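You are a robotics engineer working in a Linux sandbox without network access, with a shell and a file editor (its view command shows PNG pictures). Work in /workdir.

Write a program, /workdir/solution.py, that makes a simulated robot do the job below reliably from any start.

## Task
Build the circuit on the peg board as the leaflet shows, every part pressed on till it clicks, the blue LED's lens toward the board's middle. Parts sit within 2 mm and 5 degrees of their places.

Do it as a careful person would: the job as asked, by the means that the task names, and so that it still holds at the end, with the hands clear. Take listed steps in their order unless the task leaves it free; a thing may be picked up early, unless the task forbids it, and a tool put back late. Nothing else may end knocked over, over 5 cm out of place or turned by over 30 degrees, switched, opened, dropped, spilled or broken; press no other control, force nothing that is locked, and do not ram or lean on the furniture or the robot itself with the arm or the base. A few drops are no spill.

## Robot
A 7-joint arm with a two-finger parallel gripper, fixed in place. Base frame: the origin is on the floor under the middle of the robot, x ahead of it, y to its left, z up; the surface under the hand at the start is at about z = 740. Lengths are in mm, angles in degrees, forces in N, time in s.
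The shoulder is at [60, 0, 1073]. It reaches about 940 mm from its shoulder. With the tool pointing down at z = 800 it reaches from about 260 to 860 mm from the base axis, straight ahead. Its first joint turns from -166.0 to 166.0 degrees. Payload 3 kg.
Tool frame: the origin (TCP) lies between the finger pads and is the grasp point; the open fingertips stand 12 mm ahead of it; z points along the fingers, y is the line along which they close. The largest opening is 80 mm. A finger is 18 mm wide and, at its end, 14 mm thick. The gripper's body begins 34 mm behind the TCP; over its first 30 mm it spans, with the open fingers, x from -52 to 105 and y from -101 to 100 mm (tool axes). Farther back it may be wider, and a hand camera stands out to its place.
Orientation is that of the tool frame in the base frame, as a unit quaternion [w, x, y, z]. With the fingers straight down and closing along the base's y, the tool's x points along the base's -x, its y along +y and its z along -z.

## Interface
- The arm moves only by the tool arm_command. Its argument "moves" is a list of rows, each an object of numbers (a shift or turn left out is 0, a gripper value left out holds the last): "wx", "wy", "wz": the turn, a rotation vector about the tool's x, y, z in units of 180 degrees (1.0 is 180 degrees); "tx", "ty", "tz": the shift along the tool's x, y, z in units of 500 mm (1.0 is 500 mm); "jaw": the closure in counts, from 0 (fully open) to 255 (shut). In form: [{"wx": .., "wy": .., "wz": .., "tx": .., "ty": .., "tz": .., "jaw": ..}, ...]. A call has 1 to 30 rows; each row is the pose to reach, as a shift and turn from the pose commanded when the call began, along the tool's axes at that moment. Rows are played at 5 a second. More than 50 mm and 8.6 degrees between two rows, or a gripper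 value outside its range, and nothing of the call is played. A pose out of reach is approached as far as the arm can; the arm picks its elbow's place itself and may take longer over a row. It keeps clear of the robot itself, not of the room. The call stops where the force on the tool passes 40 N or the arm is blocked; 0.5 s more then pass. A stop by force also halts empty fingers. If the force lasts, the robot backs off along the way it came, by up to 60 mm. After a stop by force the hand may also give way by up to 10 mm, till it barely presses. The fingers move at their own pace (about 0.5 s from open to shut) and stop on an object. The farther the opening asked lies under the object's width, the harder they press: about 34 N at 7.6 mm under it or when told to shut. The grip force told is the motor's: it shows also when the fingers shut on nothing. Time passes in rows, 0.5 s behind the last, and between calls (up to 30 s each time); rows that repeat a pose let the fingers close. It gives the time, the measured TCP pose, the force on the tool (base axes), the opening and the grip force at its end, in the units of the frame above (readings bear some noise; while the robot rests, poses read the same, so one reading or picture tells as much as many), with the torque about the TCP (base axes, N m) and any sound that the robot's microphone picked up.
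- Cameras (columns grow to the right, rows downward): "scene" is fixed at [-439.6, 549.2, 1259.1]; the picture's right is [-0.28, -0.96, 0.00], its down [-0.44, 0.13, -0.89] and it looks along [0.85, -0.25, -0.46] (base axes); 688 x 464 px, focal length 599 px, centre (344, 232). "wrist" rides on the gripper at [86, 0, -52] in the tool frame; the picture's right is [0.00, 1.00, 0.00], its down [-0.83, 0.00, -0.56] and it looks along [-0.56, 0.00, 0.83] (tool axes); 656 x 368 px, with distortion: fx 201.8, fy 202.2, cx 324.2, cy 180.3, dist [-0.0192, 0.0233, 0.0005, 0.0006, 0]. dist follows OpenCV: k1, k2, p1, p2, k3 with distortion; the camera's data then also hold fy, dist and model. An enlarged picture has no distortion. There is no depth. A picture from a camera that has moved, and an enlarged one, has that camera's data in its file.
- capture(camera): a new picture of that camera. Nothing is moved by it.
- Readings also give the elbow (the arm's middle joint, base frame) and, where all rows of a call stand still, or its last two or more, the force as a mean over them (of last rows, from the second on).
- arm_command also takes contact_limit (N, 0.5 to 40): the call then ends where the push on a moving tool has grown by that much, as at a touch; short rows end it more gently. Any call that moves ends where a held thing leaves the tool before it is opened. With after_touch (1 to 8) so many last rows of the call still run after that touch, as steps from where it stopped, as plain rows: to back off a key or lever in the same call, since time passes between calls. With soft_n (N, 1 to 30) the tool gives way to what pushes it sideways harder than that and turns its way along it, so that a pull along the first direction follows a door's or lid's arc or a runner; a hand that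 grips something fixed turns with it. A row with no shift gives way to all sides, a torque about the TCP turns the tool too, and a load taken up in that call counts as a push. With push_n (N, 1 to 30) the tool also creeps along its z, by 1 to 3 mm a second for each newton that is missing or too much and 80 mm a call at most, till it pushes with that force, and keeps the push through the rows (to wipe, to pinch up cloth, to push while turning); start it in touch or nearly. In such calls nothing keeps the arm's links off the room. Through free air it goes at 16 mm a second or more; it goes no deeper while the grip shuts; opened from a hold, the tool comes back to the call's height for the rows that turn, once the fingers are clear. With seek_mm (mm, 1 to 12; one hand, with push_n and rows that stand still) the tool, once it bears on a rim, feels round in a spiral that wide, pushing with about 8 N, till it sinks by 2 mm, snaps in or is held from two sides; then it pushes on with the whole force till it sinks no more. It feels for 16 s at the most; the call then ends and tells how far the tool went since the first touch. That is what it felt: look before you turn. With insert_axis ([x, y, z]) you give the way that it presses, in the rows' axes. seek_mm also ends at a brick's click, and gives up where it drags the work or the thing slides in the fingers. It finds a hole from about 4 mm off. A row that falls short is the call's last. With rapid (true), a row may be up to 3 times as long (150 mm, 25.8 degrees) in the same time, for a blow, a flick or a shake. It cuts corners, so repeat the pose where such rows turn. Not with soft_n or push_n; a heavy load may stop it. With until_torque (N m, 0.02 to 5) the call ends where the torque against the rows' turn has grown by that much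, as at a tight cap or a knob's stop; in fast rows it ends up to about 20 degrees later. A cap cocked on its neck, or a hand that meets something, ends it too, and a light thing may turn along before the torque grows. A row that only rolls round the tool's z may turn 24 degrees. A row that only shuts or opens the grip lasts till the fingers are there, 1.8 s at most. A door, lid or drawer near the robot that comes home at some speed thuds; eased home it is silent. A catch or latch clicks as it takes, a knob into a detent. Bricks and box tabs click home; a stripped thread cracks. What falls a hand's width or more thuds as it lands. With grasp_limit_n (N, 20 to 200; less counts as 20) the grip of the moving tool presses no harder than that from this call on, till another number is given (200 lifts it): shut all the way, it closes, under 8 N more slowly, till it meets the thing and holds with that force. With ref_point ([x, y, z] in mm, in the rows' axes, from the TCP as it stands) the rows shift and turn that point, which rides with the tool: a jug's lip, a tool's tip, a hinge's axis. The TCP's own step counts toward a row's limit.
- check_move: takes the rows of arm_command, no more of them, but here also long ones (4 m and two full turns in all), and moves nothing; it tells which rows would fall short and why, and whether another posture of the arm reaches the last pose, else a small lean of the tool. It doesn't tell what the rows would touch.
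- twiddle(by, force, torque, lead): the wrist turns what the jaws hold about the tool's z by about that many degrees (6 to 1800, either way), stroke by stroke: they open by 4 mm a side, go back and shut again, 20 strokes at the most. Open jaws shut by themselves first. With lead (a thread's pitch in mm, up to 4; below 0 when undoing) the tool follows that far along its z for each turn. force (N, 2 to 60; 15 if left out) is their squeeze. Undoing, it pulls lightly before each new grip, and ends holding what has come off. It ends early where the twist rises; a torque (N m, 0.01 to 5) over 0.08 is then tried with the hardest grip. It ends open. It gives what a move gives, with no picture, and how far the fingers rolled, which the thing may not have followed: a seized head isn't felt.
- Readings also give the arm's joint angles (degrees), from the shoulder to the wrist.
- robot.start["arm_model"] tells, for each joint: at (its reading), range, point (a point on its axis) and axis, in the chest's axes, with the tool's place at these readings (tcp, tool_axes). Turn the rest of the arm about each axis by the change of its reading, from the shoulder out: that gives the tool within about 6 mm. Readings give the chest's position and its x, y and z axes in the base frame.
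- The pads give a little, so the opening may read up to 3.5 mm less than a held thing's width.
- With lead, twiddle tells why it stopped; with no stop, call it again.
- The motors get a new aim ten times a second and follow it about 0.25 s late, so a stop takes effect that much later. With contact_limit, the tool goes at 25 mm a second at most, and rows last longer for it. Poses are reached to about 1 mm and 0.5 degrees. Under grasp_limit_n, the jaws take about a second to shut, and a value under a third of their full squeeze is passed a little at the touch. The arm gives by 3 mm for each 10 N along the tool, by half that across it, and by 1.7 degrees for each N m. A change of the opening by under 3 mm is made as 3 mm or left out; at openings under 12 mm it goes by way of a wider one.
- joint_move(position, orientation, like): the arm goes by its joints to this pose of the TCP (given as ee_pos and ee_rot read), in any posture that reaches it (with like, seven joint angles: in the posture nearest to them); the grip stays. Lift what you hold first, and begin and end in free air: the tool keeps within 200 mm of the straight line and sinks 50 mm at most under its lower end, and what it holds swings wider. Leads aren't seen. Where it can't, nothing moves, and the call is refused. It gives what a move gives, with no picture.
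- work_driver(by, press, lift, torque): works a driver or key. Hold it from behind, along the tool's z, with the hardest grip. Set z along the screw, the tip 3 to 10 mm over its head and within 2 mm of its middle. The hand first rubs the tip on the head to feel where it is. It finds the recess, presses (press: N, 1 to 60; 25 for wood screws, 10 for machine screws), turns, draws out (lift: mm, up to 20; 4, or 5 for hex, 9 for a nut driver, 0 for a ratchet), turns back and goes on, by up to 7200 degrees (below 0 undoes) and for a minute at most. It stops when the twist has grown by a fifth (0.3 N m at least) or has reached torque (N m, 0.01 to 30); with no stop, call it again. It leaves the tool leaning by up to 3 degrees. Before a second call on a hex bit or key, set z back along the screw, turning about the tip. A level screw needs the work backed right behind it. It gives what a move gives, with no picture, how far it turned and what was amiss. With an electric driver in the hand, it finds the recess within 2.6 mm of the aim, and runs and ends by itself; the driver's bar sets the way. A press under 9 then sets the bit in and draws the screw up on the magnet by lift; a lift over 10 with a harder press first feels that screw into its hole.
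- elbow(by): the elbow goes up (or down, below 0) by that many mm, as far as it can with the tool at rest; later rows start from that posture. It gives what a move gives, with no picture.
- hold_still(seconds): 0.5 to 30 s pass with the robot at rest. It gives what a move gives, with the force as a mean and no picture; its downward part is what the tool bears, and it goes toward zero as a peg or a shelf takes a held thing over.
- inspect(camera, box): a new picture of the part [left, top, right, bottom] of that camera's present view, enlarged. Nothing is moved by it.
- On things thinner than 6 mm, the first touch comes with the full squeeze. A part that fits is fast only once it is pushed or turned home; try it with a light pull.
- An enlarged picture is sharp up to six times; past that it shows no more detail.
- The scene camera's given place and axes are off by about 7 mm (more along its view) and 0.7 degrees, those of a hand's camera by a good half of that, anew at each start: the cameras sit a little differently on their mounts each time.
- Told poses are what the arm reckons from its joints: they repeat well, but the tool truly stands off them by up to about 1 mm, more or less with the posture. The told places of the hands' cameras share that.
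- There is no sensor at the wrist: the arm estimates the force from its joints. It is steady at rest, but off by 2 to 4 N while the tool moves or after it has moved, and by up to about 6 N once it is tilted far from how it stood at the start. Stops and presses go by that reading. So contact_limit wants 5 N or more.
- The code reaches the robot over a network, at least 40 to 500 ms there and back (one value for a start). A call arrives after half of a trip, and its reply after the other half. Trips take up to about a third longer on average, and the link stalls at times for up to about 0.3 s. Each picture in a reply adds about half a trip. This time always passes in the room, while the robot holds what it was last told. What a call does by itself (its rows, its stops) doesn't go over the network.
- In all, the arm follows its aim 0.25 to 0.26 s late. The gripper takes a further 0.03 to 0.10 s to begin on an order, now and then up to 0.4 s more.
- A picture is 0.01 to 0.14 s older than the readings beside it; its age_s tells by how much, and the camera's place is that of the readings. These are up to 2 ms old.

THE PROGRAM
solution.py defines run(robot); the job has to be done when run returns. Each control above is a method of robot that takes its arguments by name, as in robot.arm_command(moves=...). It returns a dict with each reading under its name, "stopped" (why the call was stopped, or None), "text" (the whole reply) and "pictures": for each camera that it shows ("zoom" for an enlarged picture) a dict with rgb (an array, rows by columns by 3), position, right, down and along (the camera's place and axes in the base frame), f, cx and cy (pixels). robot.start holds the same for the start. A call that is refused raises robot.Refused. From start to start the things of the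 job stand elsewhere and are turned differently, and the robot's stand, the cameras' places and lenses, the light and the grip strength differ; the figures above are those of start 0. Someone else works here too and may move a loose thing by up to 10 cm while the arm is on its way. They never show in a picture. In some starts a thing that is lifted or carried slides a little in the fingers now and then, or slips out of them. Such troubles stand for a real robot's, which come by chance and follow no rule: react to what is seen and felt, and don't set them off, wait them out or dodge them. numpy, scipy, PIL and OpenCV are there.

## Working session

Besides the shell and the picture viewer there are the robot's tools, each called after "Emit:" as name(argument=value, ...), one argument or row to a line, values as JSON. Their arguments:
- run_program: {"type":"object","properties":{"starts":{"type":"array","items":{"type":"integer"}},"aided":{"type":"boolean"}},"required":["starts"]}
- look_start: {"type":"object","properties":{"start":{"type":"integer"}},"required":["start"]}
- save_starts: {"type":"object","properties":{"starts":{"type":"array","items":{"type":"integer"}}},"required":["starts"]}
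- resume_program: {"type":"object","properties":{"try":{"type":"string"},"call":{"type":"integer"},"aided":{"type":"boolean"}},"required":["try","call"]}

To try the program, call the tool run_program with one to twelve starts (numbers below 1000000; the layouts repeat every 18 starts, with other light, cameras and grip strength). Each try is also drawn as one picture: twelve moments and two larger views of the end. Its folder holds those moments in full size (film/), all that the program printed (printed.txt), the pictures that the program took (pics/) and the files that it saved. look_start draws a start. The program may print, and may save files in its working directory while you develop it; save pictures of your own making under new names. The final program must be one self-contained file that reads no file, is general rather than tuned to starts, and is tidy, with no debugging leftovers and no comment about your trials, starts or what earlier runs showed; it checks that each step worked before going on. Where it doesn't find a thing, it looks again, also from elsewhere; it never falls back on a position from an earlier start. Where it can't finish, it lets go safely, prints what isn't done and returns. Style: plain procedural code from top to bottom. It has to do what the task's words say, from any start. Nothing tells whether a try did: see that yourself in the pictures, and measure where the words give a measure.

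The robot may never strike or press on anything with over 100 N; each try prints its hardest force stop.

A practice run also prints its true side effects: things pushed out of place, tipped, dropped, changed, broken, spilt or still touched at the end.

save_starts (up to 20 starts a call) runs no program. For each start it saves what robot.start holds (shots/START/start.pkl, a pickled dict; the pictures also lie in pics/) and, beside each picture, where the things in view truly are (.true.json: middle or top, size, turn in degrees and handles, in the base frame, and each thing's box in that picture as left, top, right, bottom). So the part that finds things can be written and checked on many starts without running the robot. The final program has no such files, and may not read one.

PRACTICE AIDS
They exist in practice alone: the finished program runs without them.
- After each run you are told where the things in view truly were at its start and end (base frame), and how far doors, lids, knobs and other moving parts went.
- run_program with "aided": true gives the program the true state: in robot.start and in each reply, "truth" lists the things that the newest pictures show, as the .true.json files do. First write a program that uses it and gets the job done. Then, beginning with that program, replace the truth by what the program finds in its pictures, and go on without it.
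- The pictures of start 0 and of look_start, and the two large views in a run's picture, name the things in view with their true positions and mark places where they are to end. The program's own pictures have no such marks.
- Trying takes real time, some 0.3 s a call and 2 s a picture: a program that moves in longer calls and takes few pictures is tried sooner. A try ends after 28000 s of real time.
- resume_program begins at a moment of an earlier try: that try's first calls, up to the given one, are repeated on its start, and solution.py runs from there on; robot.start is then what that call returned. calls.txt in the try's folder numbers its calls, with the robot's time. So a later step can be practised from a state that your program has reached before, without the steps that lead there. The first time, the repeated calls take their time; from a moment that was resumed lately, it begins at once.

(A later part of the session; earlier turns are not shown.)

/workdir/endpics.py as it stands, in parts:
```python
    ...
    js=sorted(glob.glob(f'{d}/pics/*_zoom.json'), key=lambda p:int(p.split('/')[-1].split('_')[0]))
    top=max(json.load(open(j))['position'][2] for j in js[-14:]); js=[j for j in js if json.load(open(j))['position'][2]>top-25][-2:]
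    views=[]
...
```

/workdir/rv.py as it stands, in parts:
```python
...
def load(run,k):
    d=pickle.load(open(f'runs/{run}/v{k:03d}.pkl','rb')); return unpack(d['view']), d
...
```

Emit:
run_program(
  starts=[84,85,86,87,88,89,90,91,92,93,94,95],
)

```text
start 84: the program ran to its end; ended at 1448 s after 842 calls; force stops 0; side effects: none; picture: runs/040_start84/film.png
truly, at the start (base frame, mm): peg board middle [355.0, 455.0, 750.0], turned -133.0 degrees; battery block middle [207.0, 764.0, 757.0], turned -147.0 degrees; six-stud link middle [164.0, 705.0, 751.0], turned -41.0 degrees; six-stud link middle [268.0, 648.0, 749.0], turned 40.0 degrees; three-stud link middle [67.0, 679.0, 751.0], turned -45.0 degrees; three-stud link middle [149.0, 528.0, 750.0], turned -161.0 degrees; three-stud link middle [37.0, 647.0, 751.0], turned -45.0 degrees; two-stud link middle [70.0, 719.0, 751.0], turned 129.0 degrees; two-stud link middle [-9.0, 636.0, 751.0], turned -177.0 degrees; two-stud link middle [81.0, 546.0, 751.0], turned -47.0 degrees; two-stud link middle [125.0, 622.0, 751.0], turned 36.0 degrees; slide switch module middle [580.0, 204.0, 751.0], turned 108.0 degrees; fuse module middle [572.0, 95.0, 751.0], turned 30.0 degrees; resistor module middle [455.0, 194.0, 751.0], turned -37.0 degrees; resistor module middle [399.0, 262.0, 745.0], turned -126.0 degrees; resistor module middle [549.0, 322.0, 751.0], turned -33.0 degrees
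truly, at the end (base frame, mm): peg board middle [355.0, 454.0, 750.0], turned -132.0 degrees; battery block middle [416.0, 521.0, 768.0], turned -42.0 degrees; six-stud link middle [379.0, 356.0, 762.0], turned 48.0 degrees; six-stud link middle [255.0, 469.0, 762.0], turned 48.0 degrees; three-stud link middle [307.0, 402.0, 762.0], turned -42.0 degrees; three-stud link middle [269.0, 361.0, 762.0], turned 137.0 degrees; three-stud link middle [345.0, 444.0, 762.0], turned -42.0 degrees; two-stud link middle [433.0, 477.0, 770.0], turned 137.0 degrees; two-stud link middle [350.0, 553.0, 762.0], turned 138.0 degrees; two-stud link middle [453.0, 458.0, 762.0], turned -42.0 degrees; two-stud link middle [371.0, 534.0, 770.0], turned -42.0 degrees; slide switch module middle [445.0, 428.0, 770.0], turned 48.0 degrees; fuse module middle [321.0, 542.0, 770.0], turned 48.0 degrees; resistor module middle [386.0, 406.0, 770.0], turned -42.0 degrees; resistor module middle [228.0, 399.0, 770.0], turned -43.0 degrees; resistor module middle [349.0, 364.0, 770.0], turned -42.0 degrees
The circuit is built.

start 85: the program ran to its end; ended at 1198 s after 859 calls; force stops 0; side effects: none; picture: runs/040_start85/film.png
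truly, at the start (base frame, mm): peg board middle [470.0, 364.0, 750.0], turned -45.0 degrees; battery block middle [293.0, 725.0, 757.0], turned -112.0 degrees; six-stud link middle [279.0, 598.0, 751.0], turned -44.0 degrees; six-stud link middle [248.0, 568.0, 751.0], turned -46.0 degrees; three-stud link middle [220.0, 406.0, 751.0], turned 57.0 degrees; three-stud link middle [353.0, 485.0, 745.0], turned 50.0 degrees; three-stud link middle [137.0, 563.0, 751.0], turned 144.0 degrees; two-stud link middle [377.0, 551.0, 751.0], turned -20.0 degrees; two-stud link middle [217.0, 479.0, 751.0], turned 35.0 degrees; two-stud link middle [175.0, 491.0, 751.0], turned 29.0 degrees; two-stud link middle [329.0, 615.0, 751.0], turned -4.0 degrees; slide switch module middle [710.0, 103.0, 751.0], turned -44.0 degrees; fuse module middle [602.0, 31.0, 749.0], turned -170.0 degrees; resistor module middle [479.0, 143.0, 748.0], turned 131.0 degrees; resistor module middle [672.0, 66.0, 751.0], turned -41.0 degrees; resistor module middle [799.0, 219.0, 748.0], turned -42.0 degrees
truly, at the end (base frame, mm): peg board middle [470.0, 364.0, 750.0], turned -45.0 degrees; battery block middle [406.0, 428.0, 768.0], turned 45.0 degrees; six-stud link middle [569.0, 384.0, 762.0], turned -45.0 degrees; six-stud link middle [450.0, 265.0, 762.0], turned -45.0 degrees; three-stud link middle [480.0, 354.0, 762.0], turned 45.0 degrees; three-stud link middle [559.0, 275.0, 762.0], turned 45.0 degrees; three-stud link middle [520.0, 315.0, 762.0], turned -135.0 degrees; two-stud link middle [391.0, 384.0, 770.0], turned 45.0 degrees; two-stud link middle [470.0, 463.0, 762.0], turned 45.0 degrees; two-stud link middle [371.0, 364.0, 762.0], turned 45.0 degrees; two-stud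 link middle [450.0, 443.0, 770.0], turned 45.0 degrees; slide switch module middle [500.0, 453.0, 770.0], turned -45.0 degrees; fuse module middle [381.0, 334.0, 770.0], turned 135.0 degrees; resistor module middle [559.0, 354.0, 770.0], turned 45.0 degrees; resistor module middle [520.0, 394.0, 770.0], turned 45.0 degrees; resistor module middle [520.0, 235.0, 770.0], turned 45.0 degrees
The circuit is built.

start 86: the program ran to its end; ended at 1679 s after 1019 calls; force stops 0; side effects: none; picture: runs/040_start86/film.png
truly, at the start (base frame, mm): peg board middle [399.0, 435.0, 750.0], turned -45.0 degrees; battery block middle [223.0, 782.0, 757.0], turned -87.0 degrees; six-stud link middle [172.0, 695.0, 751.0], turned -52.0 degrees; six-stud link middle [173.0, 633.0, 751.0], turned -45.0 degrees; three-stud link middle [172.0, 450.0, 748.0], turned 153.0 degrees; three-stud link middle [219.0, 519.0, 749.0], turned -116.0 degrees; three-stud link middle [76.0, 609.0, 751.0], turned -46.0 degrees; two-stud link middle [148.0, 537.0, 751.0], turned -46.0 degrees; two-stud link middle [47.0, 586.0, 751.0], turned 112.0 degrees; two-stud link middle [274.0, 670.0, 751.0], turned -178.0 degrees; two-stud link middle [321.0, 621.0, 749.0], turned 177.0 degrees; slide switch module middle [639.0, 174.0, 751.0], turned -44.0 degrees; fuse module middle [569.0, 62.0, 751.0], turned 160.0 degrees; resistor module middle [493.0, 132.0, 749.0], turned 70.0 degrees; resistor module middle [602.0, 137.0, 751.0], turned -41.0 degrees; resistor module middle [626.0, 358.0, 751.0], turned 153.0 degrees
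truly, at the end (base frame, mm): peg board middle [399.0, 435.0, 750.0], turned -45.0 degrees; battery block middle [335.0, 499.0, 768.0], turned 45.0 degrees; six-stud link middle [498.0, 455.0, 762.0], turned -45.0 degrees; six-stud link middle [380.0, 336.0, 762.0], turned -45.0 degrees; three-stud link middle [409.0, 425.0, 762.0], turned -135.0 degrees; three-stud link middle [489.0, 346.0, 762.0], turned -135.0 degrees; three-stud link middle [449.0, 385.0, 762.0], turned -135.0 degrees; two-stud link middle [380.0, 514.0, 770.0], turned -135.0 degrees; two-stud link middle [399.0, 534.0, 762.0], turned 45.0 degrees; two-stud link middle [300.0, 435.0, 762.0], turned -135.0 degrees; two-stud link middle [320.0, 455.0, 770.0], turned -135.0 degrees; slide switch module middle [429.0, 524.0, 770.0], turned -45.0 degrees; fuse module middle [310.0, 405.0, 770.0], turned 135.0 degrees; resistor module middle [449.0, 306.0, 770.0], turned 45.0 degrees; resistor module middle [449.0, 465.0, 770.0], turned 45.0 degrees; resistor module middle [489.0, 425.0, 770.0], turned -135.0 degrees
The circuit is built.

start 87: the program ran to its end; ended at 1074 s after 770 calls; force stops 0; side effects: none; picture: runs/040_start87/film.png
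truly, at the start (base frame, mm): peg board middle [391.0, 438.0, 750.0], turned -144.0 degrees; battery block middle [208.0, 760.0, 757.0], turned -44.0 degrees; six-stud link middle [194.0, 676.0, 751.0], turned -44.0 degrees; six-stud link middle [161.0, 635.0, 751.0], turned 132.0 degrees; three-stud link middle [250.0, 714.0, 751.0], turned 48.0 degrees; three-stud link middle [172.0, 457.0, 745.0], turned 42.0 degrees; three-stud link middle [65.0, 625.0, 751.0], turned -47.0 degrees; two-stud link middle [162.0, 540.0, 751.0], turned 178.0 degrees; two-stud link middle [35.0, 593.0, 751.0], turned -50.0 degrees; two-stud link middle [104.0, 521.0, 751.0], turned -50.0 degrees; two-stud link middle [332.0, 682.0, 751.0], turned 29.0 degrees; slide switch module middle [642.0, 167.0, 751.0], turned -49.0 degrees; fuse module middle [550.0, 68.0, 749.0], turned 22.0 degrees; resistor module middle [483.0, 159.0, 749.0], turned 90.0 degrees; resistor module middle [602.0, 133.0, 751.0], turned -46.0 degrees; resistor module middle [690.0, 334.0, 748.0], turned 138.0 degrees
truly, at the end (base frame, mm): peg board middle [391.0, 437.0, 750.0], turned -144.0 degrees; battery block middle [464.0, 490.0, 768.0], turned -53.0 degrees; six-stud link middle [395.0, 336.0, 762.0], turned -144.0 degrees; six-stud link middle [296.0, 472.0, 762.0], turned -144.0 degrees; three-stud link middle [334.0, 396.0, 762.0], turned 126.0 degrees; three-stud link middle [289.0, 363.0, 762.0], turned 126.0 degrees; three-stud link middle [380.0, 429.0, 762.0], turned -54.0 degrees; two-stud link middle [472.0, 444.0, 770.0], turned 126.0 degrees; two-stud link middle [489.0, 422.0, 762.0], turned -54.0 degrees; two-stud link middle [407.0, 535.0, 762.0], turned -54.0 degrees; two-stud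 link middle [423.0, 512.0, 770.0], turned -54.0 degrees; slide switch module middle [474.0, 394.0, 770.0], turned 36.0 degrees; fuse module middle [376.0, 530.0, 770.0], turned 36.0 degrees; resistor module middle [367.0, 351.0, 770.0], turned 126.0 degrees; resistor module middle [412.0, 384.0, 770.0], turned -54.0 degrees; resistor module middle [256.0, 409.0, 770.0], turned 126.0 degrees
The circuit is built.

start 88: the program ran to its end; ended at 1301 s after 755 calls; force stops 0; side effects: none; picture: runs/040_start88/film.png
truly, at the start (base frame, mm): peg board middle [440.0, 489.0, 750.0], turned -46.0 degrees; battery block middle [244.0, 801.0, 757.0], turned -41.0 degrees; six-stud link middle [228.0, 724.0, 751.0], turned -50.0 degrees; six-stud link middle [205.0, 686.0, 751.0], turned -43.0 degrees; three-stud link middle [138.0, 691.0, 751.0], turned -45.0 degrees; three-stud link middle [286.0, 616.0, 751.0], turned -139.0 degrees; three-stud link middle [86.0, 628.0, 751.0], turned 109.0 degrees; two-stud link middle [194.0, 635.0, 751.0], turned 36.0 degrees; two-stud link middle [300.0, 712.0, 751.0], turned 127.0 degrees; two-stud link middle [153.0, 558.0, 751.0], turned -47.0 degrees; two-stud link middle [195.0, 524.0, 751.0], turned -151.0 degrees; slide switch module middle [680.0, 221.0, 751.0], turned -39.0 degrees; fuse module middle [577.0, 125.0, 749.0], turned 123.0 degrees; resistor module middle [494.0, 224.0, 749.0], turned -66.0 degrees; resistor module middle [646.0, 181.0, 751.0], turned -37.0 degrees; resistor module middle [633.0, 331.0, 751.0], turned -38.0 degrees
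truly, at the end (base frame, mm): peg board middle [440.0, 489.0, 750.0], turned -46.0 degrees; battery block middle [376.0, 553.0, 768.0], turned 44.0 degrees; six-stud link middle [539.0, 508.0, 762.0], turned -45.0 degrees; six-stud link middle [419.0, 390.0, 762.0], turned -45.0 degrees; three-stud link middle [528.0, 399.0, 762.0], turned 44.0 degrees; three-stud link middle [450.0, 479.0, 762.0], turned -136.0 degrees; three-stud link middle [489.0, 439.0, 762.0], turned 44.0 degrees; two-stud link middle [441.0, 588.0, 762.0], turned 44.0 degrees; two-stud link middle [421.0, 568.0, 770.0], turned 44.0 degrees; two-stud link middle [361.0, 509.0, 770.0], turned -135.0 degrees; two-stud link middle [341.0, 490.0, 762.0], turned -135.0 degrees; slide switch module middle [470.0, 577.0, 770.0], turned -45.0 degrees; fuse module middle [350.0, 460.0, 770.0], turned 135.0 degrees; resistor module middle [488.0, 360.0, 770.0], turned -136.0 degrees; resistor module middle [490.0, 518.0, 770.0], turned 44.0 degrees; resistor module middle [529.0, 478.0, 770.0], turned 45.0 degrees
The circuit is built.

start 89: the program ran to its end; ended at 1128 s after 802 calls; force stops 1, the hardest at 40 N; side effects: none; picture: runs/040_start89/film.png
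truly, at the start (base frame, mm): peg board middle [465.0, 477.0, 750.0], turned -146.0 degrees; battery block middle [272.0, 833.0, 757.0], turned -45.0 degrees; six-stud link middle [256.0, 750.0, 751.0], turned -45.0 degrees; six-stud link middle [224.0, 721.0, 751.0], turned -48.0 degrees; three-stud link middle [157.0, 730.0, 751.0], turned -49.0 degrees; three-stud link middle [417.0, 682.0, 745.0], turned -161.0 degrees; three-stud link middle [126.0, 701.0, 751.0], turned -49.0 degrees; two-stud link middle [194.0, 626.0, 751.0], turned -49.0 degrees; two-stud link middle [98.0, 659.0, 751.0], turned -11.0 degrees; two-stud link middle [271.0, 566.0, 745.0], turned -139.0 degrees; two-stud link middle [328.0, 789.0, 751.0], turned -148.0 degrees; slide switch module middle [726.0, 244.0, 751.0], turned -40.0 degrees; fuse module middle [656.0, 164.0, 751.0], turned -44.0 degrees; resistor module middle [572.0, 214.0, 749.0], turned 65.0 degrees; resistor module middle [691.0, 204.0, 751.0], turned -38.0 degrees; resistor module middle [714.0, 434.0, 749.0], turned 53.0 degrees
truly, at the end (base frame, mm): peg board middle [465.0, 477.0, 750.0], turned -146.0 degrees; battery block middle [539.0, 528.0, 768.0], turned -55.0 degrees; six-stud link middle [466.0, 376.0, 762.0], turned 34.0 degrees; six-stud link middle [371.0, 515.0, 762.0], turned 34.0 degrees; three-stud link middle [453.0, 469.0, 762.0], turned -55.0 degrees; three-stud link middle [361.0, 406.0, 762.0], turned 124.0 degrees; three-stud link middle [407.0, 438.0, 762.0], turned -56.0 degrees; two-stud link middle [562.0, 459.0, 762.0], turned -56.0 degrees; two-stud link middle [483.0, 574.0, 762.0], turned -56.0 degrees; two-stud link middle [546.0, 482.0, 770.0], turned -55.0 degrees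; two-stud link middle [499.0, 551.0, 770.0], turned 124.0 degrees; slide switch module middle [547.0, 431.0, 770.0], turned 34.0 degrees; fuse module middle [452.0, 570.0, 770.0], turned 34.0 degrees; resistor module middle [438.0, 391.0, 770.0], turned 124.0 degrees; resistor module middle [485.0, 423.0, 770.0], turned -56.0 degrees; resistor module middle [329.0, 452.0, 770.0], turned 124.0 degrees
The circuit is built.

start 90: the program ran to its end; ended at 936 s after 715 calls; force stops 2, the hardest at 40 N; side effects: none; picture: runs/040_start90/film.png
truly, at the start (base frame, mm): peg board middle [408.0, 313.0, 750.0], turned 54.0 degrees; battery block middle [268.0, 640.0, 757.0], turned -47.0 degrees; six-stud link middle [249.0, 557.0, 751.0], turned -47.0 degrees; six-stud link middle [217.0, 529.0, 751.0], turned -49.0 degrees; three-stud link middle [356.0, 514.0, 751.0], turned -131.0 degrees; three-stud link middle [195.0, 484.0, 751.0], turned 152.0 degrees; three-stud link middle [117.0, 513.0, 751.0], turned -50.0 degrees; two-stud link middle [147.0, 409.0, 751.0], turned -154.0 degrees; two-stud link middle [85.0, 495.0, 751.0], turned 140.0 degrees; two-stud link middle [120.0, 443.0, 751.0], turned 32.0 degrees; two-stud link middle [304.0, 575.0, 751.0], turned -1.0 degrees; slide switch module middle [675.0, 68.0, 751.0], turned -44.0 degrees; fuse module middle [617.0, -61.0, 748.0], turned -13.0 degrees; resistor module middle [565.0, 103.0, 751.0], turned -68.0 degrees; resistor module middle [637.0, 31.0, 751.0], turned -41.0 degrees; resistor module middle [604.0, 198.0, 749.0], turned -46.0 degrees
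truly, at the end (base frame, mm): peg board middle [407.0, 313.0, 750.0], turned 54.0 degrees; battery block middle [353.0, 240.0, 768.0], turned 144.0 degrees; six-stud link middle [373.0, 408.0, 762.0], turned -126.0 degrees; six-stud link middle [508.0, 308.0, 762.0], turned -126.0 degrees; three-stud link middle [482.0, 414.0, 762.0], turned 144.0 degrees; three-stud link middle [415.0, 324.0, 762.0], turned 144.0 degrees; three-stud link middle [449.0, 369.0, 762.0], turned -36.0 degrees; two-stud link middle [332.0, 281.0, 770.0], turned 144.0 degrees; two-stud link middle [309.0, 298.0, 762.0], turned 144.0 degrees; two-stud link middle [399.0, 232.0, 770.0], turned -37.0 degrees; two-stud link middle [422.0, 215.0, 762.0], turned -37.0 degrees; slide switch module middle [314.0, 329.0, 770.0], turned -126.0 degrees; fuse module middle [450.0, 229.0, 770.0], turned 54.0 degrees; resistor module middle [403.0, 402.0, 770.0], turned -36.0 degrees; resistor module middle [370.0, 357.0, 770.0], turned -37.0 degrees; resistor module middle [527.0, 381.0, 770.0], turned -37.0 degrees
The circuit is built.

start 91: the program ran to its end; ended at 1193 s after 745 calls; force stops 0; side effects: none; picture: runs/040_start91/film.png
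truly, at the start (base frame, mm): peg board middle [540.0, 75.0, 750.0], turned -90.0 degrees; battery block middle [645.0, 436.0, 757.0], turned -6.0 degrees; six-stud link middle [557.0, 394.0, 751.0], turned -93.0 degrees; six-stud link middle [514.0, 397.0, 751.0], turned -95.0 degrees; three-stud link middle [476.0, 453.0, 751.0], turned -97.0 degrees; three-stud link middle [466.0, 349.0, 751.0], turned -99.0 degrees; three-stud link middle [433.0, 457.0, 751.0], turned -96.0 degrees; two-stud link middle [415.0, 391.0, 751.0], turned -167.0 degrees; two-stud link middle [390.0, 459.0, 751.0], turned -99.0 degrees; two-stud link middle [585.0, 282.0, 749.0], turned -110.0 degrees; two-stud link middle [665.0, 357.0, 751.0], turned -24.0 degrees; slide switch module middle [495.0, -330.0, 749.0], turned -145.0 degrees; fuse module middle [397.0, -292.0, 749.0], turned -144.0 degrees; resistor module middle [405.0, -136.0, 749.0], turned 108.0 degrees; resistor module middle [469.0, -166.0, 751.0], turned -74.0 degrees; resistor module middle [511.0, -243.0, 751.0], turned 10.0 degrees
truly, at the end (base frame, mm): peg board middle [540.0, 75.0, 750.0], turned -90.0 degrees; battery block middle [540.0, 166.0, 768.0], turned 0.0 degrees; six-stud link middle [456.0, 19.0, 762.0], turned -89.0 degrees; six-stud link middle [624.0, 19.0, 762.0], turned -90.0 degrees; three-stud link middle [540.0, 5.0, 762.0], turned -180.0 degrees; three-stud link middle [540.0, 61.0, 762.0], turned -180.0 degrees; three-stud link middle [540.0, -51.0, 762.0], turned -180.0 degrees; two-stud link middle [610.0, 145.0, 762.0], turned -180.0 degrees; two-stud link middle [582.0, 145.0, 770.0], turned -180.0 degrees; two-stud link middle [498.0, 145.0, 770.0], turned -180.0 degrees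; two-stud link middle [470.0, 145.0, 762.0], turned 1.0 degrees; slide switch module middle [624.0, 117.0, 770.0], turned -90.0 degrees; fuse module middle [456.0, 117.0, 770.0], turned -90.0 degrees; resistor module middle [484.0, -51.0, 770.0], turned -180.0 degrees; resistor module middle [596.0, 5.0, 770.0], turned 0.0 degrees; resistor module middle [596.0, 61.0, 770.0], turned 0.0 degrees
The circuit is built.

start 92: the program ran to its end; ended at 1129 s after 766 calls; force stops 0; side effects: none; picture: runs/040_start92/film.png
truly, at the start (base frame, mm): peg board middle [372.0, 437.0, 750.0], turned -139.0 degrees; battery block middle [204.0, 760.0, 757.0], turned -39.0 degrees; six-stud link middle [198.0, 676.0, 751.0], turned -39.0 degrees; six-stud link middle [169.0, 643.0, 751.0], turned -41.0 degrees; three-stud link middle [102.0, 645.0, 751.0], turned -43.0 degrees; three-stud link middle [149.0, 563.0, 751.0], turned 173.0 degrees; three-stud link middle [300.0, 584.0, 745.0], turned -135.0 degrees; two-stud link middle [335.0, 663.0, 749.0], turned 157.0 degrees; two-stud link middle [74.0, 549.0, 751.0], turned -76.0 degrees; two-stud link middle [122.0, 513.0, 751.0], turned -45.0 degrees; two-stud link middle [295.0, 717.0, 751.0], turned 101.0 degrees; slide switch module middle [639.0, 174.0, 751.0], turned -44.0 degrees; fuse module middle [551.0, 83.0, 751.0], turned 141.0 degrees; resistor module middle [445.0, 230.0, 748.0], turned -48.0 degrees; resistor module middle [602.0, 136.0, 751.0], turned -41.0 degrees; resistor module middle [600.0, 288.0, 751.0], turned -42.0 degrees
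truly, at the end (base frame, mm): peg board middle [371.0, 437.0, 750.0], turned -140.0 degrees; battery block middle [440.0, 495.0, 768.0], turned -49.0 degrees; six-stud link middle [383.0, 336.0, 762.0], turned 40.0 degrees; six-stud link middle [274.0, 464.0, 762.0], turned 41.0 degrees; three-stud link middle [361.0, 428.0, 762.0], turned -49.0 degrees; three-stud link middle [318.0, 391.0, 762.0], turned 130.0 degrees; three-stud link middle [275.0, 355.0, 762.0], turned -50.0 degrees; two-stud link middle [397.0, 514.0, 770.0], turned 130.0 degrees; two-stud link middle [379.0, 535.0, 762.0], turned -49.0 degrees; two-stud link middle [470.0, 429.0, 762.0], turned -50.0 degrees; two-stud link middle [452.0, 450.0, 770.0], turned 131.0 degrees; slide switch module middle [458.0, 400.0, 770.0], turned 40.0 degrees; fuse module middle [349.0, 528.0, 770.0], turned -140.0 degrees; resistor module middle [397.0, 385.0, 770.0], turned -50.0 degrees; resistor module middle [239.0, 398.0, 770.0], turned -49.0 degrees; resistor module middle [354.0, 349.0, 770.0], turned -49.0 degrees
The circuit is built.

start 93: the program ran to its end; ended at 1188 s after 734 calls; force stops 0; side effects: none; picture: runs/040_start93/film.png
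truly, at the start (base frame, mm): peg board middle [561.0, 32.0, 750.0], turned -89.0 degrees; battery block middle [634.0, 400.0, 757.0], turned 87.0 degrees; six-stud link middle [576.0, 368.0, 751.0], turned -87.0 degrees; six-stud link middle [526.0, 337.0, 751.0], turned -91.0 degrees; three-stud link middle [484.0, 389.0, 751.0], turned -93.0 degrees; three-stud link middle [504.0, 231.0, 751.0], turned 9.0 degrees; three-stud link middle [441.0, 390.0, 751.0], turned -92.0 degrees; two-stud link middle [432.0, 254.0, 751.0], turned 87.0 degrees; two-stud link middle [398.0, 389.0, 751.0], turned -95.0 degrees; two-stud link middle [399.0, 329.0, 751.0], turned 178.0 degrees; two-stud link middle [429.0, 300.0, 751.0], turned -178.0 degrees; slide switch module middle [550.0, -331.0, 751.0], turned -88.0 degrees; fuse module middle [415.0, -367.0, 749.0], turned -84.0 degrees; resistor module middle [417.0, -168.0, 749.0], turned -14.0 degrees; resistor module middle [501.0, -390.0, 748.0], turned 101.0 degrees; resistor module middle [602.0, -222.0, 751.0], turned -86.0 degrees
truly, at the end (base frame, mm): peg board middle [560.0, 32.0, 750.0], turned -89.0 degrees; battery block middle [558.0, 123.0, 768.0], turned 1.0 degrees; six-stud link middle [477.0, -25.0, 762.0], turned -89.0 degrees; six-stud link middle [645.0, -22.0, 762.0], turned -89.0 degrees; three-stud link middle [561.0, -38.0, 762.0], turned -179.0 degrees; three-stud link middle [560.0, 18.0, 762.0], turned 1.0 degrees; three-stud link middle [562.0, -94.0, 762.0], turned -179.0 degrees; two-stud link middle [601.0, 103.0, 770.0], turned 1.0 degrees; two-stud link middle [489.0, 101.0, 762.0], turned -179.0 degrees; two-stud link middle [629.0, 104.0, 762.0], turned -179.0 degrees; two-stud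 link middle [517.0, 101.0, 770.0], turned -179.0 degrees; slide switch module middle [643.0, 76.0, 770.0], turned -89.0 degrees; fuse module middle [475.0, 73.0, 770.0], turned -89.0 degrees; resistor module middle [616.0, 19.0, 770.0], turned 1.0 degrees; resistor module middle [506.0, -95.0, 770.0], turned -179.0 degrees; resistor module middle [617.0, -37.0, 770.0], turned 1.0 degrees
The circuit is built.

start 94: the program ran to its end; ended at 1300 s after 765 calls; force stops 0; side effects: none; picture: runs/040_start94/film.png
truly, at the start (base frame, mm): peg board middle [409.0, 456.0, 750.0], turned -48.0 degrees; battery block middle [288.0, 700.0, 757.0], turned 85.0 degrees; six-stud link middle [204.0, 663.0, 751.0], turned -43.0 degrees; six-stud link middle [173.0, 633.0, 751.0], turned -45.0 degrees; three-stud link middle [106.0, 639.0, 751.0], turned -47.0 degrees; three-stud link middle [179.0, 566.0, 751.0], turned -49.0 degrees; three-stud link middle [76.0, 609.0, 751.0], turned -46.0 degrees; two-stud link middle [148.0, 537.0, 751.0], turned -46.0 degrees; two-stud link middle [47.0, 577.0, 751.0], turned -49.0 degrees; two-stud link middle [117.0, 506.0, 751.0], turned -49.0 degrees; two-stud link middle [249.0, 559.0, 751.0], turned -136.0 degrees; slide switch module middle [639.0, 174.0, 751.0], turned -44.0 degrees; fuse module middle [576.0, 58.0, 749.0], turned 154.0 degrees; resistor module middle [440.0, 187.0, 749.0], turned -156.0 degrees; resistor module middle [602.0, 137.0, 751.0], turned -41.0 degrees; resistor module middle [691.0, 307.0, 749.0], turned 49.0 degrees
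truly, at the end (base frame, mm): peg board middle [409.0, 456.0, 750.0], turned -48.0 degrees; battery block middle [349.0, 523.0, 768.0], turned 42.0 degrees; six-stud link middle [509.0, 469.0, 762.0], turned -48.0 degrees; six-stud link middle [383.0, 358.0, 762.0], turned -48.0 degrees; three-stud link middle [493.0, 361.0, 762.0], turned 41.0 degrees; three-stud link middle [418.0, 445.0, 762.0], turned -139.0 degrees; three-stud link middle [456.0, 403.0, 762.0], turned 42.0 degrees; two-stud link middle [331.0, 480.0, 770.0], turned 42.0 degrees; two-stud link middle [394.0, 536.0, 770.0], turned -139.0 degrees; two-stud link middle [310.0, 461.0, 762.0], turned -138.0 degrees; two-stud link middle [415.0, 554.0, 762.0], turned -138.0 degrees; slide switch module middle [444.0, 543.0, 770.0], turned -49.0 degrees; fuse module middle [318.0, 431.0, 770.0], turned 132.0 degrees; resistor module middle [497.0, 440.0, 770.0], turned -138.0 degrees; resistor module middle [460.0, 482.0, 770.0], turned 41.0 degrees; resistor module middle [451.0, 324.0, 770.0], turned 42.0 degrees
The circuit is built.

start 95: the program ran to its end; ended at 947 s after 741 calls; force stops 1, the hardest at 40 N; side effects: none; picture: runs/040_start95/film.png
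truly, at the start (base frame, mm): peg board middle [438.0, 295.0, 750.0], turned 39.0 degrees; battery block middle [264.0, 685.0, 757.0], turned 59.0 degrees; six-stud link middle [231.0, 572.0, 751.0], turned -50.0 degrees; six-stud link middle [196.0, 546.0, 751.0], turned -52.0 degrees; three-stud link middle [131.0, 561.0, 751.0], turned -54.0 degrees; three-stud link middle [307.0, 423.0, 745.0], turned -30.0 degrees; three-stud link middle [97.0, 535.0, 751.0], turned -53.0 degrees; two-stud link middle [193.0, 473.0, 751.0], turned -141.0 degrees; two-stud link middle [83.0, 485.0, 751.0], turned -172.0 degrees; two-stud link middle [353.0, 529.0, 751.0], turned 44.0 degrees; two-stud link middle [286.0, 563.0, 751.0], turned -82.0 degrees; slide switch module middle [646.0, 94.0, 751.0], turned -33.0 degrees; fuse module middle [628.0, -23.0, 751.0], turned -38.0 degrees; resistor module middle [507.0, 37.0, 749.0], turned 98.0 degrees; resistor module middle [659.0, 21.0, 751.0], turned -32.0 degrees; resistor module middle [632.0, 170.0, 751.0], turned -32.0 degrees
truly, at the end (base frame, mm): peg board middle [438.0, 295.0, 750.0], turned 39.0 degrees; battery block middle [367.0, 238.0, 768.0], turned 129.0 degrees; six-stud link middle [534.0, 265.0, 762.0], turned 39.0 degrees; six-stud link middle [429.0, 396.0, 762.0], turned -141.0 degrees; three-stud link middle [449.0, 304.0, 762.0], turned -51.0 degrees; three-stud link middle [536.0, 374.0, 762.0], turned -51.0 degrees; three-stud link middle [492.0, 339.0, 762.0], turned -51.0 degrees; two-stud link middle [410.0, 218.0, 770.0], turned 129.0 degrees; two-stud link middle [427.0, 197.0, 762.0], turned 129.0 degrees; two-stud link middle [357.0, 284.0, 770.0], turned 129.0 degrees; two-stud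 link middle [339.0, 306.0, 762.0], turned -51.0 degrees; slide switch module middle [352.0, 334.0, 770.0], turned 39.0 degrees; fuse module middle [458.0, 203.0, 770.0], turned 39.0 degrees; resistor module middle [571.0, 331.0, 770.0], turned 129.0 degrees; resistor module middle [457.0, 383.0, 770.0], turned -51.0 degrees; resistor module middle [413.0, 347.0, 770.0], turned -51.0 degrees
The circuit is built.
```

```bash
cd /workdir && md5sum solution.py runs/040_start84/solution.py; python endpics.py 040; head -5 runs/040_start90/calls.txt | cut -c1-200; for s in 84 85 86 87 88 89 90 91 92 93 94 95; do f=runs/040_start$s/calls.txt; echo "$s: left=$(grep -c 'left the tool' $f) limit=$(grep -c 'passed its limit' $f) snap=$(grep -c snap $f) thud=$(grep -c -i thud $f)"; done
```

```text
319c1e914d6027892f20eaa0fcf13534  solution.py
319c1e914d6027892f20eaa0fcf13534  runs/040_start84/solution.py
040_start84 board 0.92 max off xy 0.3 z 0.6 turn 0.9; least share 0.51
040_start85 board 0.93 max off xy 0.1 z 0.7 turn 0.3; least share 0.72
040_start86 board 0.93 max off xy 0.2 z 0.7 turn 0.7; least share 0.78
040_start87 board 0.94 max off xy 0.3 z 0.7 turn 1.2; least share 0.87
040_start88 board 0.93 max off xy 0.2 z 0.7 turn 0.5; least share 0.63
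040_start89 board 0.89 max off xy 0.2 z 0.6 turn 1.3; least share 0.61
040_start90 board 0.92 max off xy 0.2 z 0.7 turn 0.6; least share 0.52
040_start91 board 0.93 max off xy 0.1 z 0.7 turn 0.5; least share 0.78
040_start92 board 0.96 max off xy 0.3 z 0.6 turn 1.2; least share 0.81
040_start93 board 0.93 max off xy 0.2 z 0.7 turn 0.5; least share 0.70
040_start94 board 0.94 max off xy 0.2 z 0.7 turn 0.5; least share 0.63
040_start95 board 0.88 max off xy 1.8 z 1.6 turn 1.1; least share 0.00
1 3.3 s arm_command
2 3.4 s inspect
3 6.1 s arm_command
4 6.2 s inspect
5 9.1 s arm_command
84: left=0 limit=0 snap=0 thud=0
85: left=0 limit=0 snap=0 thud=0
86: left=0 limit=0 snap=0 thud=0
87: left=0 limit=0 snap=0 thud=0
88: left=0 limit=0 snap=0 thud=0
89: left=0 limit=0 snap=0 thud=0
90: left=0 limit=0 snap=0 thud=0
91: left=0 limit=0 snap=0 thud=0
92: left=0 limit=0 snap=0 thud=0
93: left=0 limit=0 snap=0 thud=0
94: left=0 limit=0 snap=0 thud=0
95: left=0 limit=0 snap=0 thud=0
```

View /workdir/view/end.jpg

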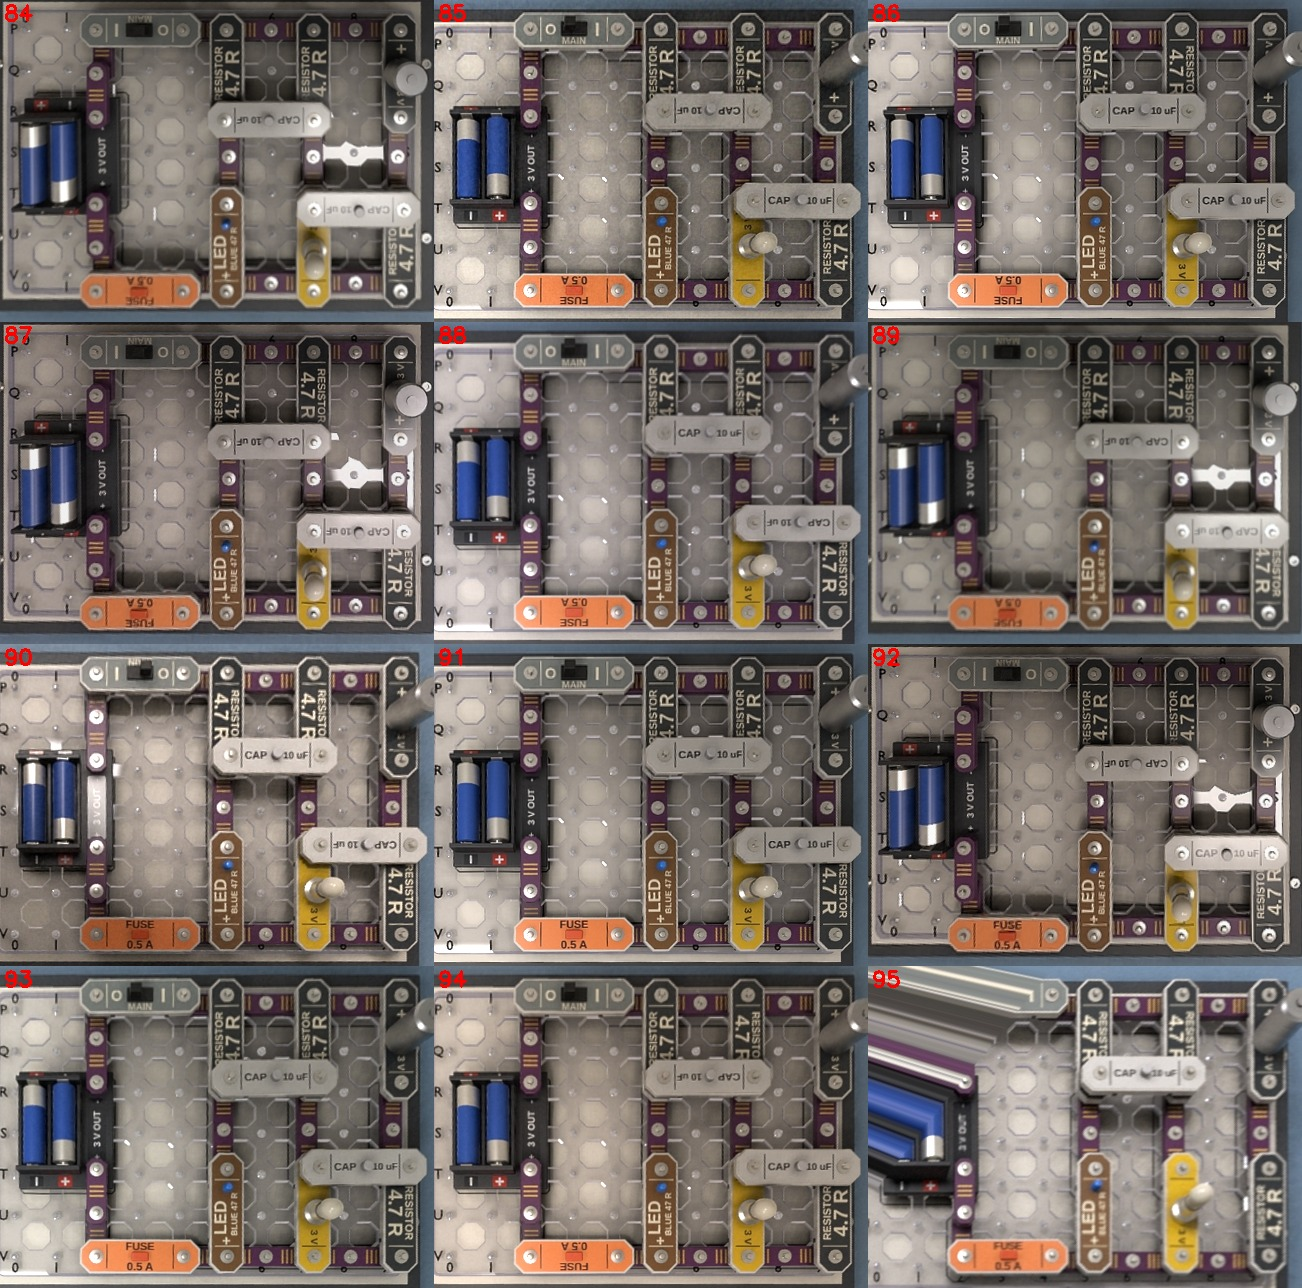

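```bash
cd /workdir && python - <<'EOF'
import cv2,glob,json,numpy as np
js=sorted(glob.glob('runs/040_start95/pics/*_zoom.json'), key=lambda p:int(p.split('/')[-1].split('_')[0]))[-14:]
for j in js: print(j.split('/')[-1], json.load(open(j))['position'])
T=[cv2.convertScaleAbs(cv2.imread(j[:-4]+'png'),alpha=1.4) for j in js[-2:]]
cv2.imwrite('view/a.jpg',np.hstack([cv2.resize(t,(760,432)) for t in T]),[1,92])
EOF
sed -i 's/for j in js\[-14:\])/for j in js[-6:])/; s/if json.load(open(j))\[.position.\]\[2\]>top-25\]/if abs(json.load(open(j))["position"][2]-top)<25]/' endpics.py; python endpics.py 040_start95
```

```text
756_zoom.json [199.3, 414.1, 1135.9]
757_zoom.json [199.3, 414.1, 1135.9]
759_zoom.json [477.9, 4.5, 1135.7]
760_zoom.json [477.9, 4.6, 1135.7]
761_zoom.json [477.9, 4.6, 1135.7]
762_zoom.json [477.9, 4.6, 1135.7]
764_zoom.json [605.0, 17.8, 891.9]
766_zoom.json [588.8, 132.1, 892.3]
770_zoom.json [572.4, 149.2, 840.5]
780_zoom.json [465.1, 280.9, 874.1]
782_zoom.json [465.1, 281.6, 847.3]
783_zoom.json [465.1, 281.6, 847.4]
791_zoom.json [439.9, 191.6, 1019.1]
793_zoom.json [539.3, 258.8, 1019.1]
040_start95 board 0.87 max off xy 0.3 z 0.7 turn 1.0; least share 0.47
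```

View /workdir/view/a.jpg

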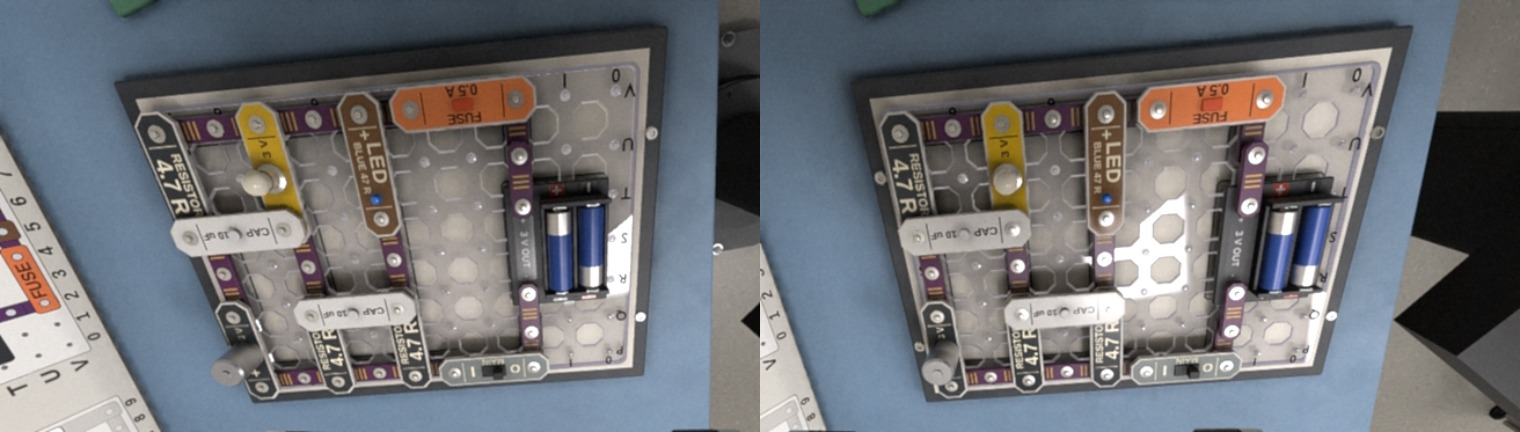

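```bash
cd /workdir && cat > seq.py <<'EOF'
"""python seq.py TAG: what preceded each renewed search of the board, from calls and pictures alone"""
import sys,glob,json,re,numpy as np
for d in sorted(glob.glob(f'runs/{sys.argv[1]}*'), key=lambda d:int(d.split('start')[1])):
    calls=[l.split() for l in open(f'{d}/calls.txt')]
    js=sorted(glob.glob(f'{d}/pics/*_zoom.json'), key=lambda p:int(p.split('/')[-1].split('_')[0]))
    ins=[i for i,c in enumerate(calls) if c[3]=='inspect']; assert len(ins)==len(js)
    P=[json.load(open(j)) for j in js]; z=np.array([p['position'][2] for p in P]); f=np.array([p['f'] for p in P])
    perch=(np.abs(z-z[-1 if z[-1]>1000 else np.flatnonzero(np.abs(z-1019)<8)[-1]])<4)
    f0=np.median(f[perch]); out=[]
    wide=[k for k in range(30,len(P)-1) if perch[k] and perch[k+1] and not (perch[k-1] and f[k-1]<.85*f0) and f[k]+f[k+1]<1.72*f0]
    for k in wide:
        out.append(f"{js[k-1].split('/')[-1][:-10]}(z{z[k-1]:.0f},{ins[k]-ins[k-1]-1} moves)")
    print(d[5:],out)
EOF
python seq.py 039; echo; python seq.py 040
```

```text
039_start72 ['196(z841,2 moves)']
039_start73 ['300(z842,2 moves)']
039_start74 ['176(z840,7 moves)']
039_start75 ['522(z842,8 moves)', '605(z834,2 moves)']
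039_start76 ['331(z841,2 moves)']
039_start77 ['210(z841,7 moves)', '718(z834,7 moves)']
039_start78 []
039_start79 ['244(z874,3 moves)']
039_start80 ['509(z842,2 moves)']
039_start81 ['278(z837,4 moves)', '311(z874,14 moves)', '830(z842,9 moves)']
039_start82 ['211(z842,13 moves)']
039_start83 ['117(z832,9 moves)', '254(z841,2 moves)', '835(z840,13 moves)']

040_start84 ['605(z834,6 moves)']
040_start85 ['371(z842,10 moves)', '629(z835,9 moves)']
040_start86 ['120(z841,2 moves)', '333(z837,8 moves)', '859(z881,12 moves)', '936(z874,3 moves)', '967(z861,14 moves)']
040_start87 ['211(z841,2 moves)']
040_start88 []
040_start89 []
040_start90 []
040_start91 []
040_start92 []
040_start93 ['600(z834,5 moves)']
040_start94 []
040_start95 ['702(z840,10 moves)', '741(z932,1 moves)']
```

```bash
cd /workdir && python - <<'EOF'
import cv2,glob,json,numpy as np
ev=[(84,605),(85,371),(85,629),(86,333),(86,859),(86,936),(86,967),(93,600),(95,702)]
rows=[]
for s,k in ev:
    js=sorted(glob.glob(f'runs/040_start{s}/pics/*_zoom.json'), key=lambda p:int(p.split('/')[-1].split('_')[0]))
    i=[int(j.split('/')[-1].split('_')[0]) for j in js].index(k)
    P=[json.load(open(j))['position'] for j in js]
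    nxt=[n for n in range(i+3,min(len(js),i+30)) if P[n][2]<1000][0]
    hov=[n for n in range(nxt,min(len(js),i+45)) if P[n][2]<865][:1] or [nxt]
    print(s,k,P[i],'-> next close',P[nxt],'next hover',P[hov[0]])
    T=[cv2.putText(cv2.resize(cv2.convertScaleAbs(cv2.imread(js[n][:-4]+'png'),alpha=1.3),(320,182)),f"{s}:{js[n].split('/')[-1][:-10]}",(3,15),0,.55,(0,0,255),2) for n in (i,i+1,nxt,hov[0])]
    rows.append(np.hstack(T))
cv2.imwrite('view/a.jpg',np.vstack(rows),[1,88])
EOF
```

```text
84 605 [347.1, 191.7, 833.9] -> next close [412.6, 197.8, 892.7] next hover [446.4, 327.6, 840.0]
85 371 [216.0, 475.8, 842.4] -> next close [365.7, 386.9, 906.5] next hover [262.4, 536.1, 819.7]
85 629 [530.1, 253.2, 834.8] -> next close [465.8, 294.1, 912.6] next hover [601.8, 279.4, 855.1]
86 333 [200.8, 438.7, 836.9] -> next close [280.2, 450.9, 907.6] next hover [130.6, 777.7, 831.1]
86 859 [600.8, 276.4, 881.1] -> next close [463.5, 364.9, 906.4] next hover [461.9, 351.0, 840.3]
86 936 [348.3, 284.1, 873.8] -> next close [355.7, 365.5, 909.1] next hover [349.3, 283.8, 860.9]
86 967 [349.3, 283.8, 860.9] -> next close [362.7, 195.0, 893.4] next hover [280.1, 317.2, 834.8]
93 600 [520.3, -485.7, 834.1] -> next close [518.2, -327.1, 891.4] next hover [500.7, -183.5, 840.5]
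95 702 [787.7, 53.9, 840.1] -> next close [667.1, 93.3, 892.8] next hover [572.4, 149.2, 840.5]
```

View /workdir/view/a.jpg

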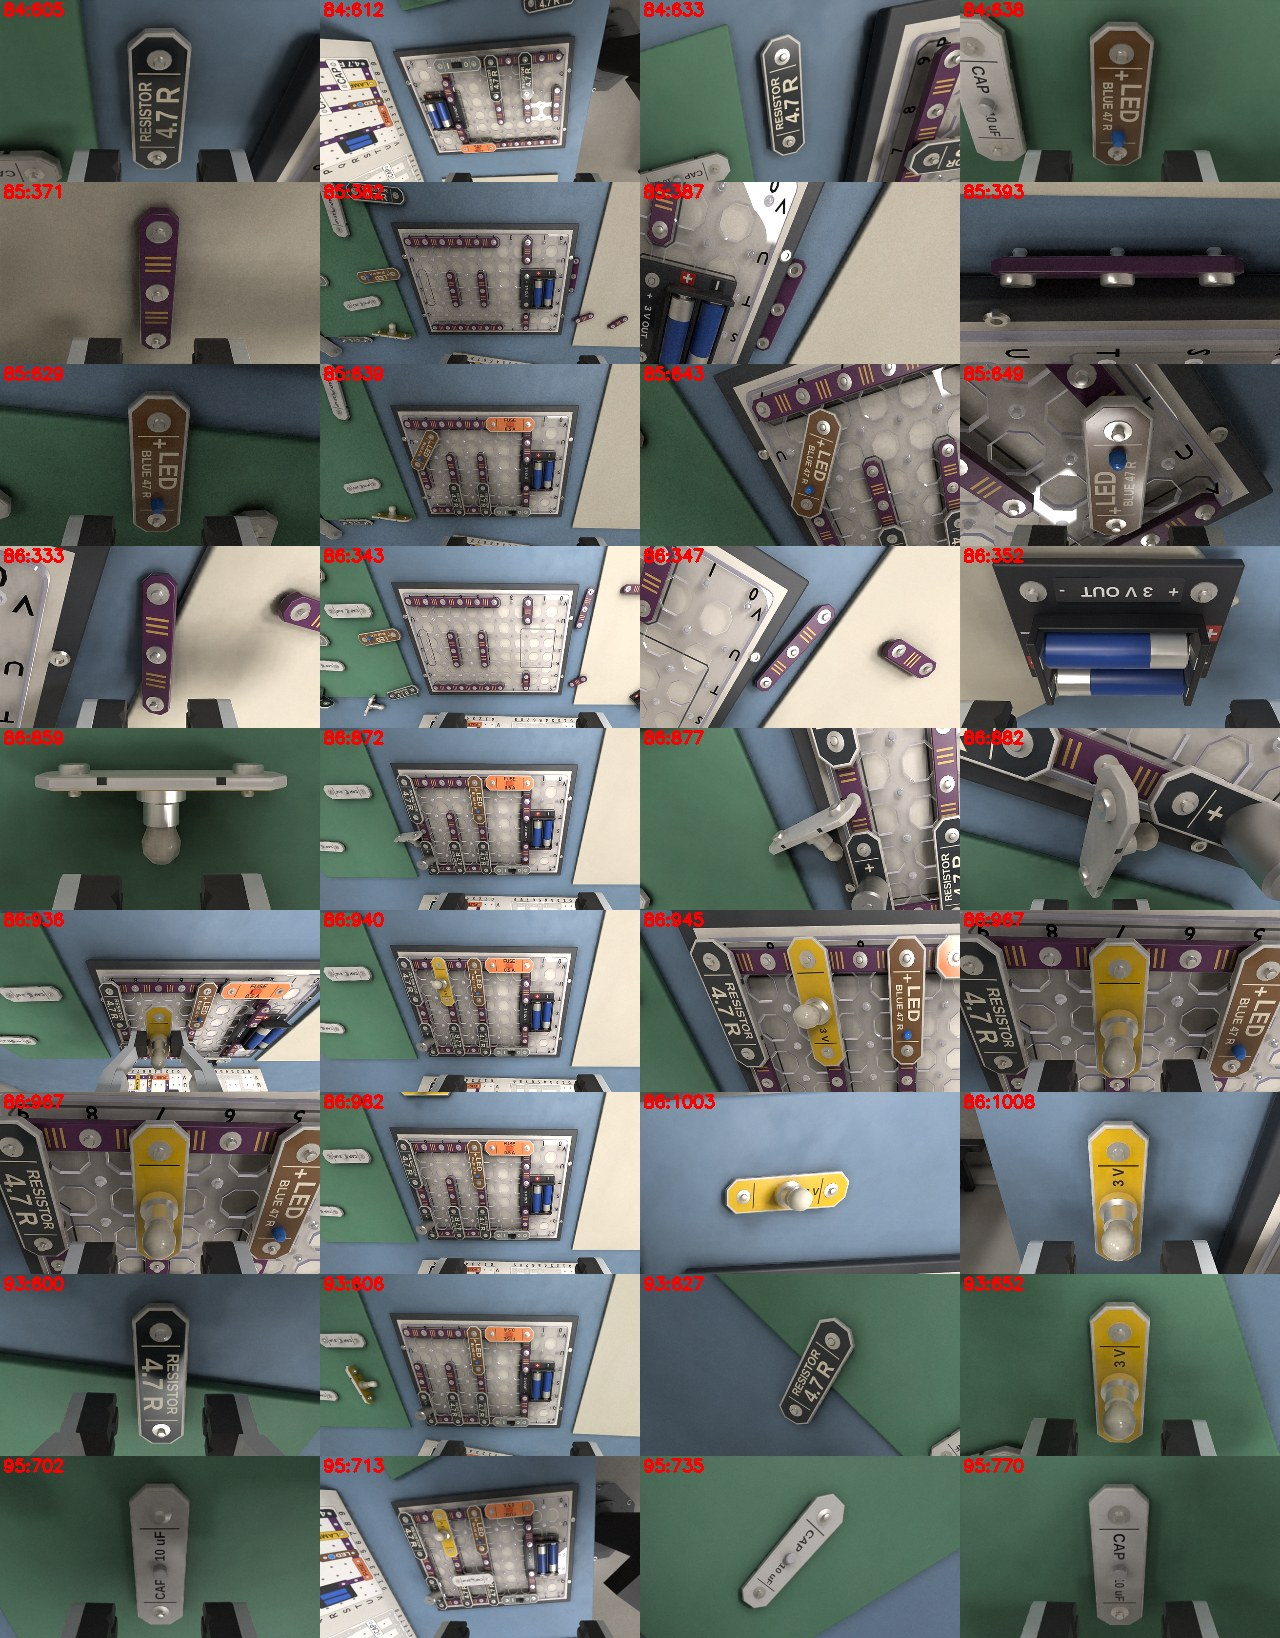

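```bash
cd /workdir && cmp solution.py runs/040_start95/solution.py && echo "same as tested"; grep -n -i -E "practice|earlier run|layout|truth|debug|start [0-9]|open\(|\.load\(|imread|imwrite" solution.py; grep -n "print(" solution.py | grep -v footprint; grep -n -E "^(import|from) " solution.py
```

```text
same as tested
1900:        print(f"Cannot go on: {trouble!r}")
1904:    print("Not done: " + ", ".join(place.name for place in job.todo) if job.todo else "The circuit is built.")
8:from itertools import product
9:from types import SimpleNamespace
11:import cv2
12:import numpy as np
13:from numpy.linalg import inv, norm
14:from scipy.optimize import least_squares
15:from scipy.spatial import ConvexHull
16:from scipy.spatial.transform import Rotation
```

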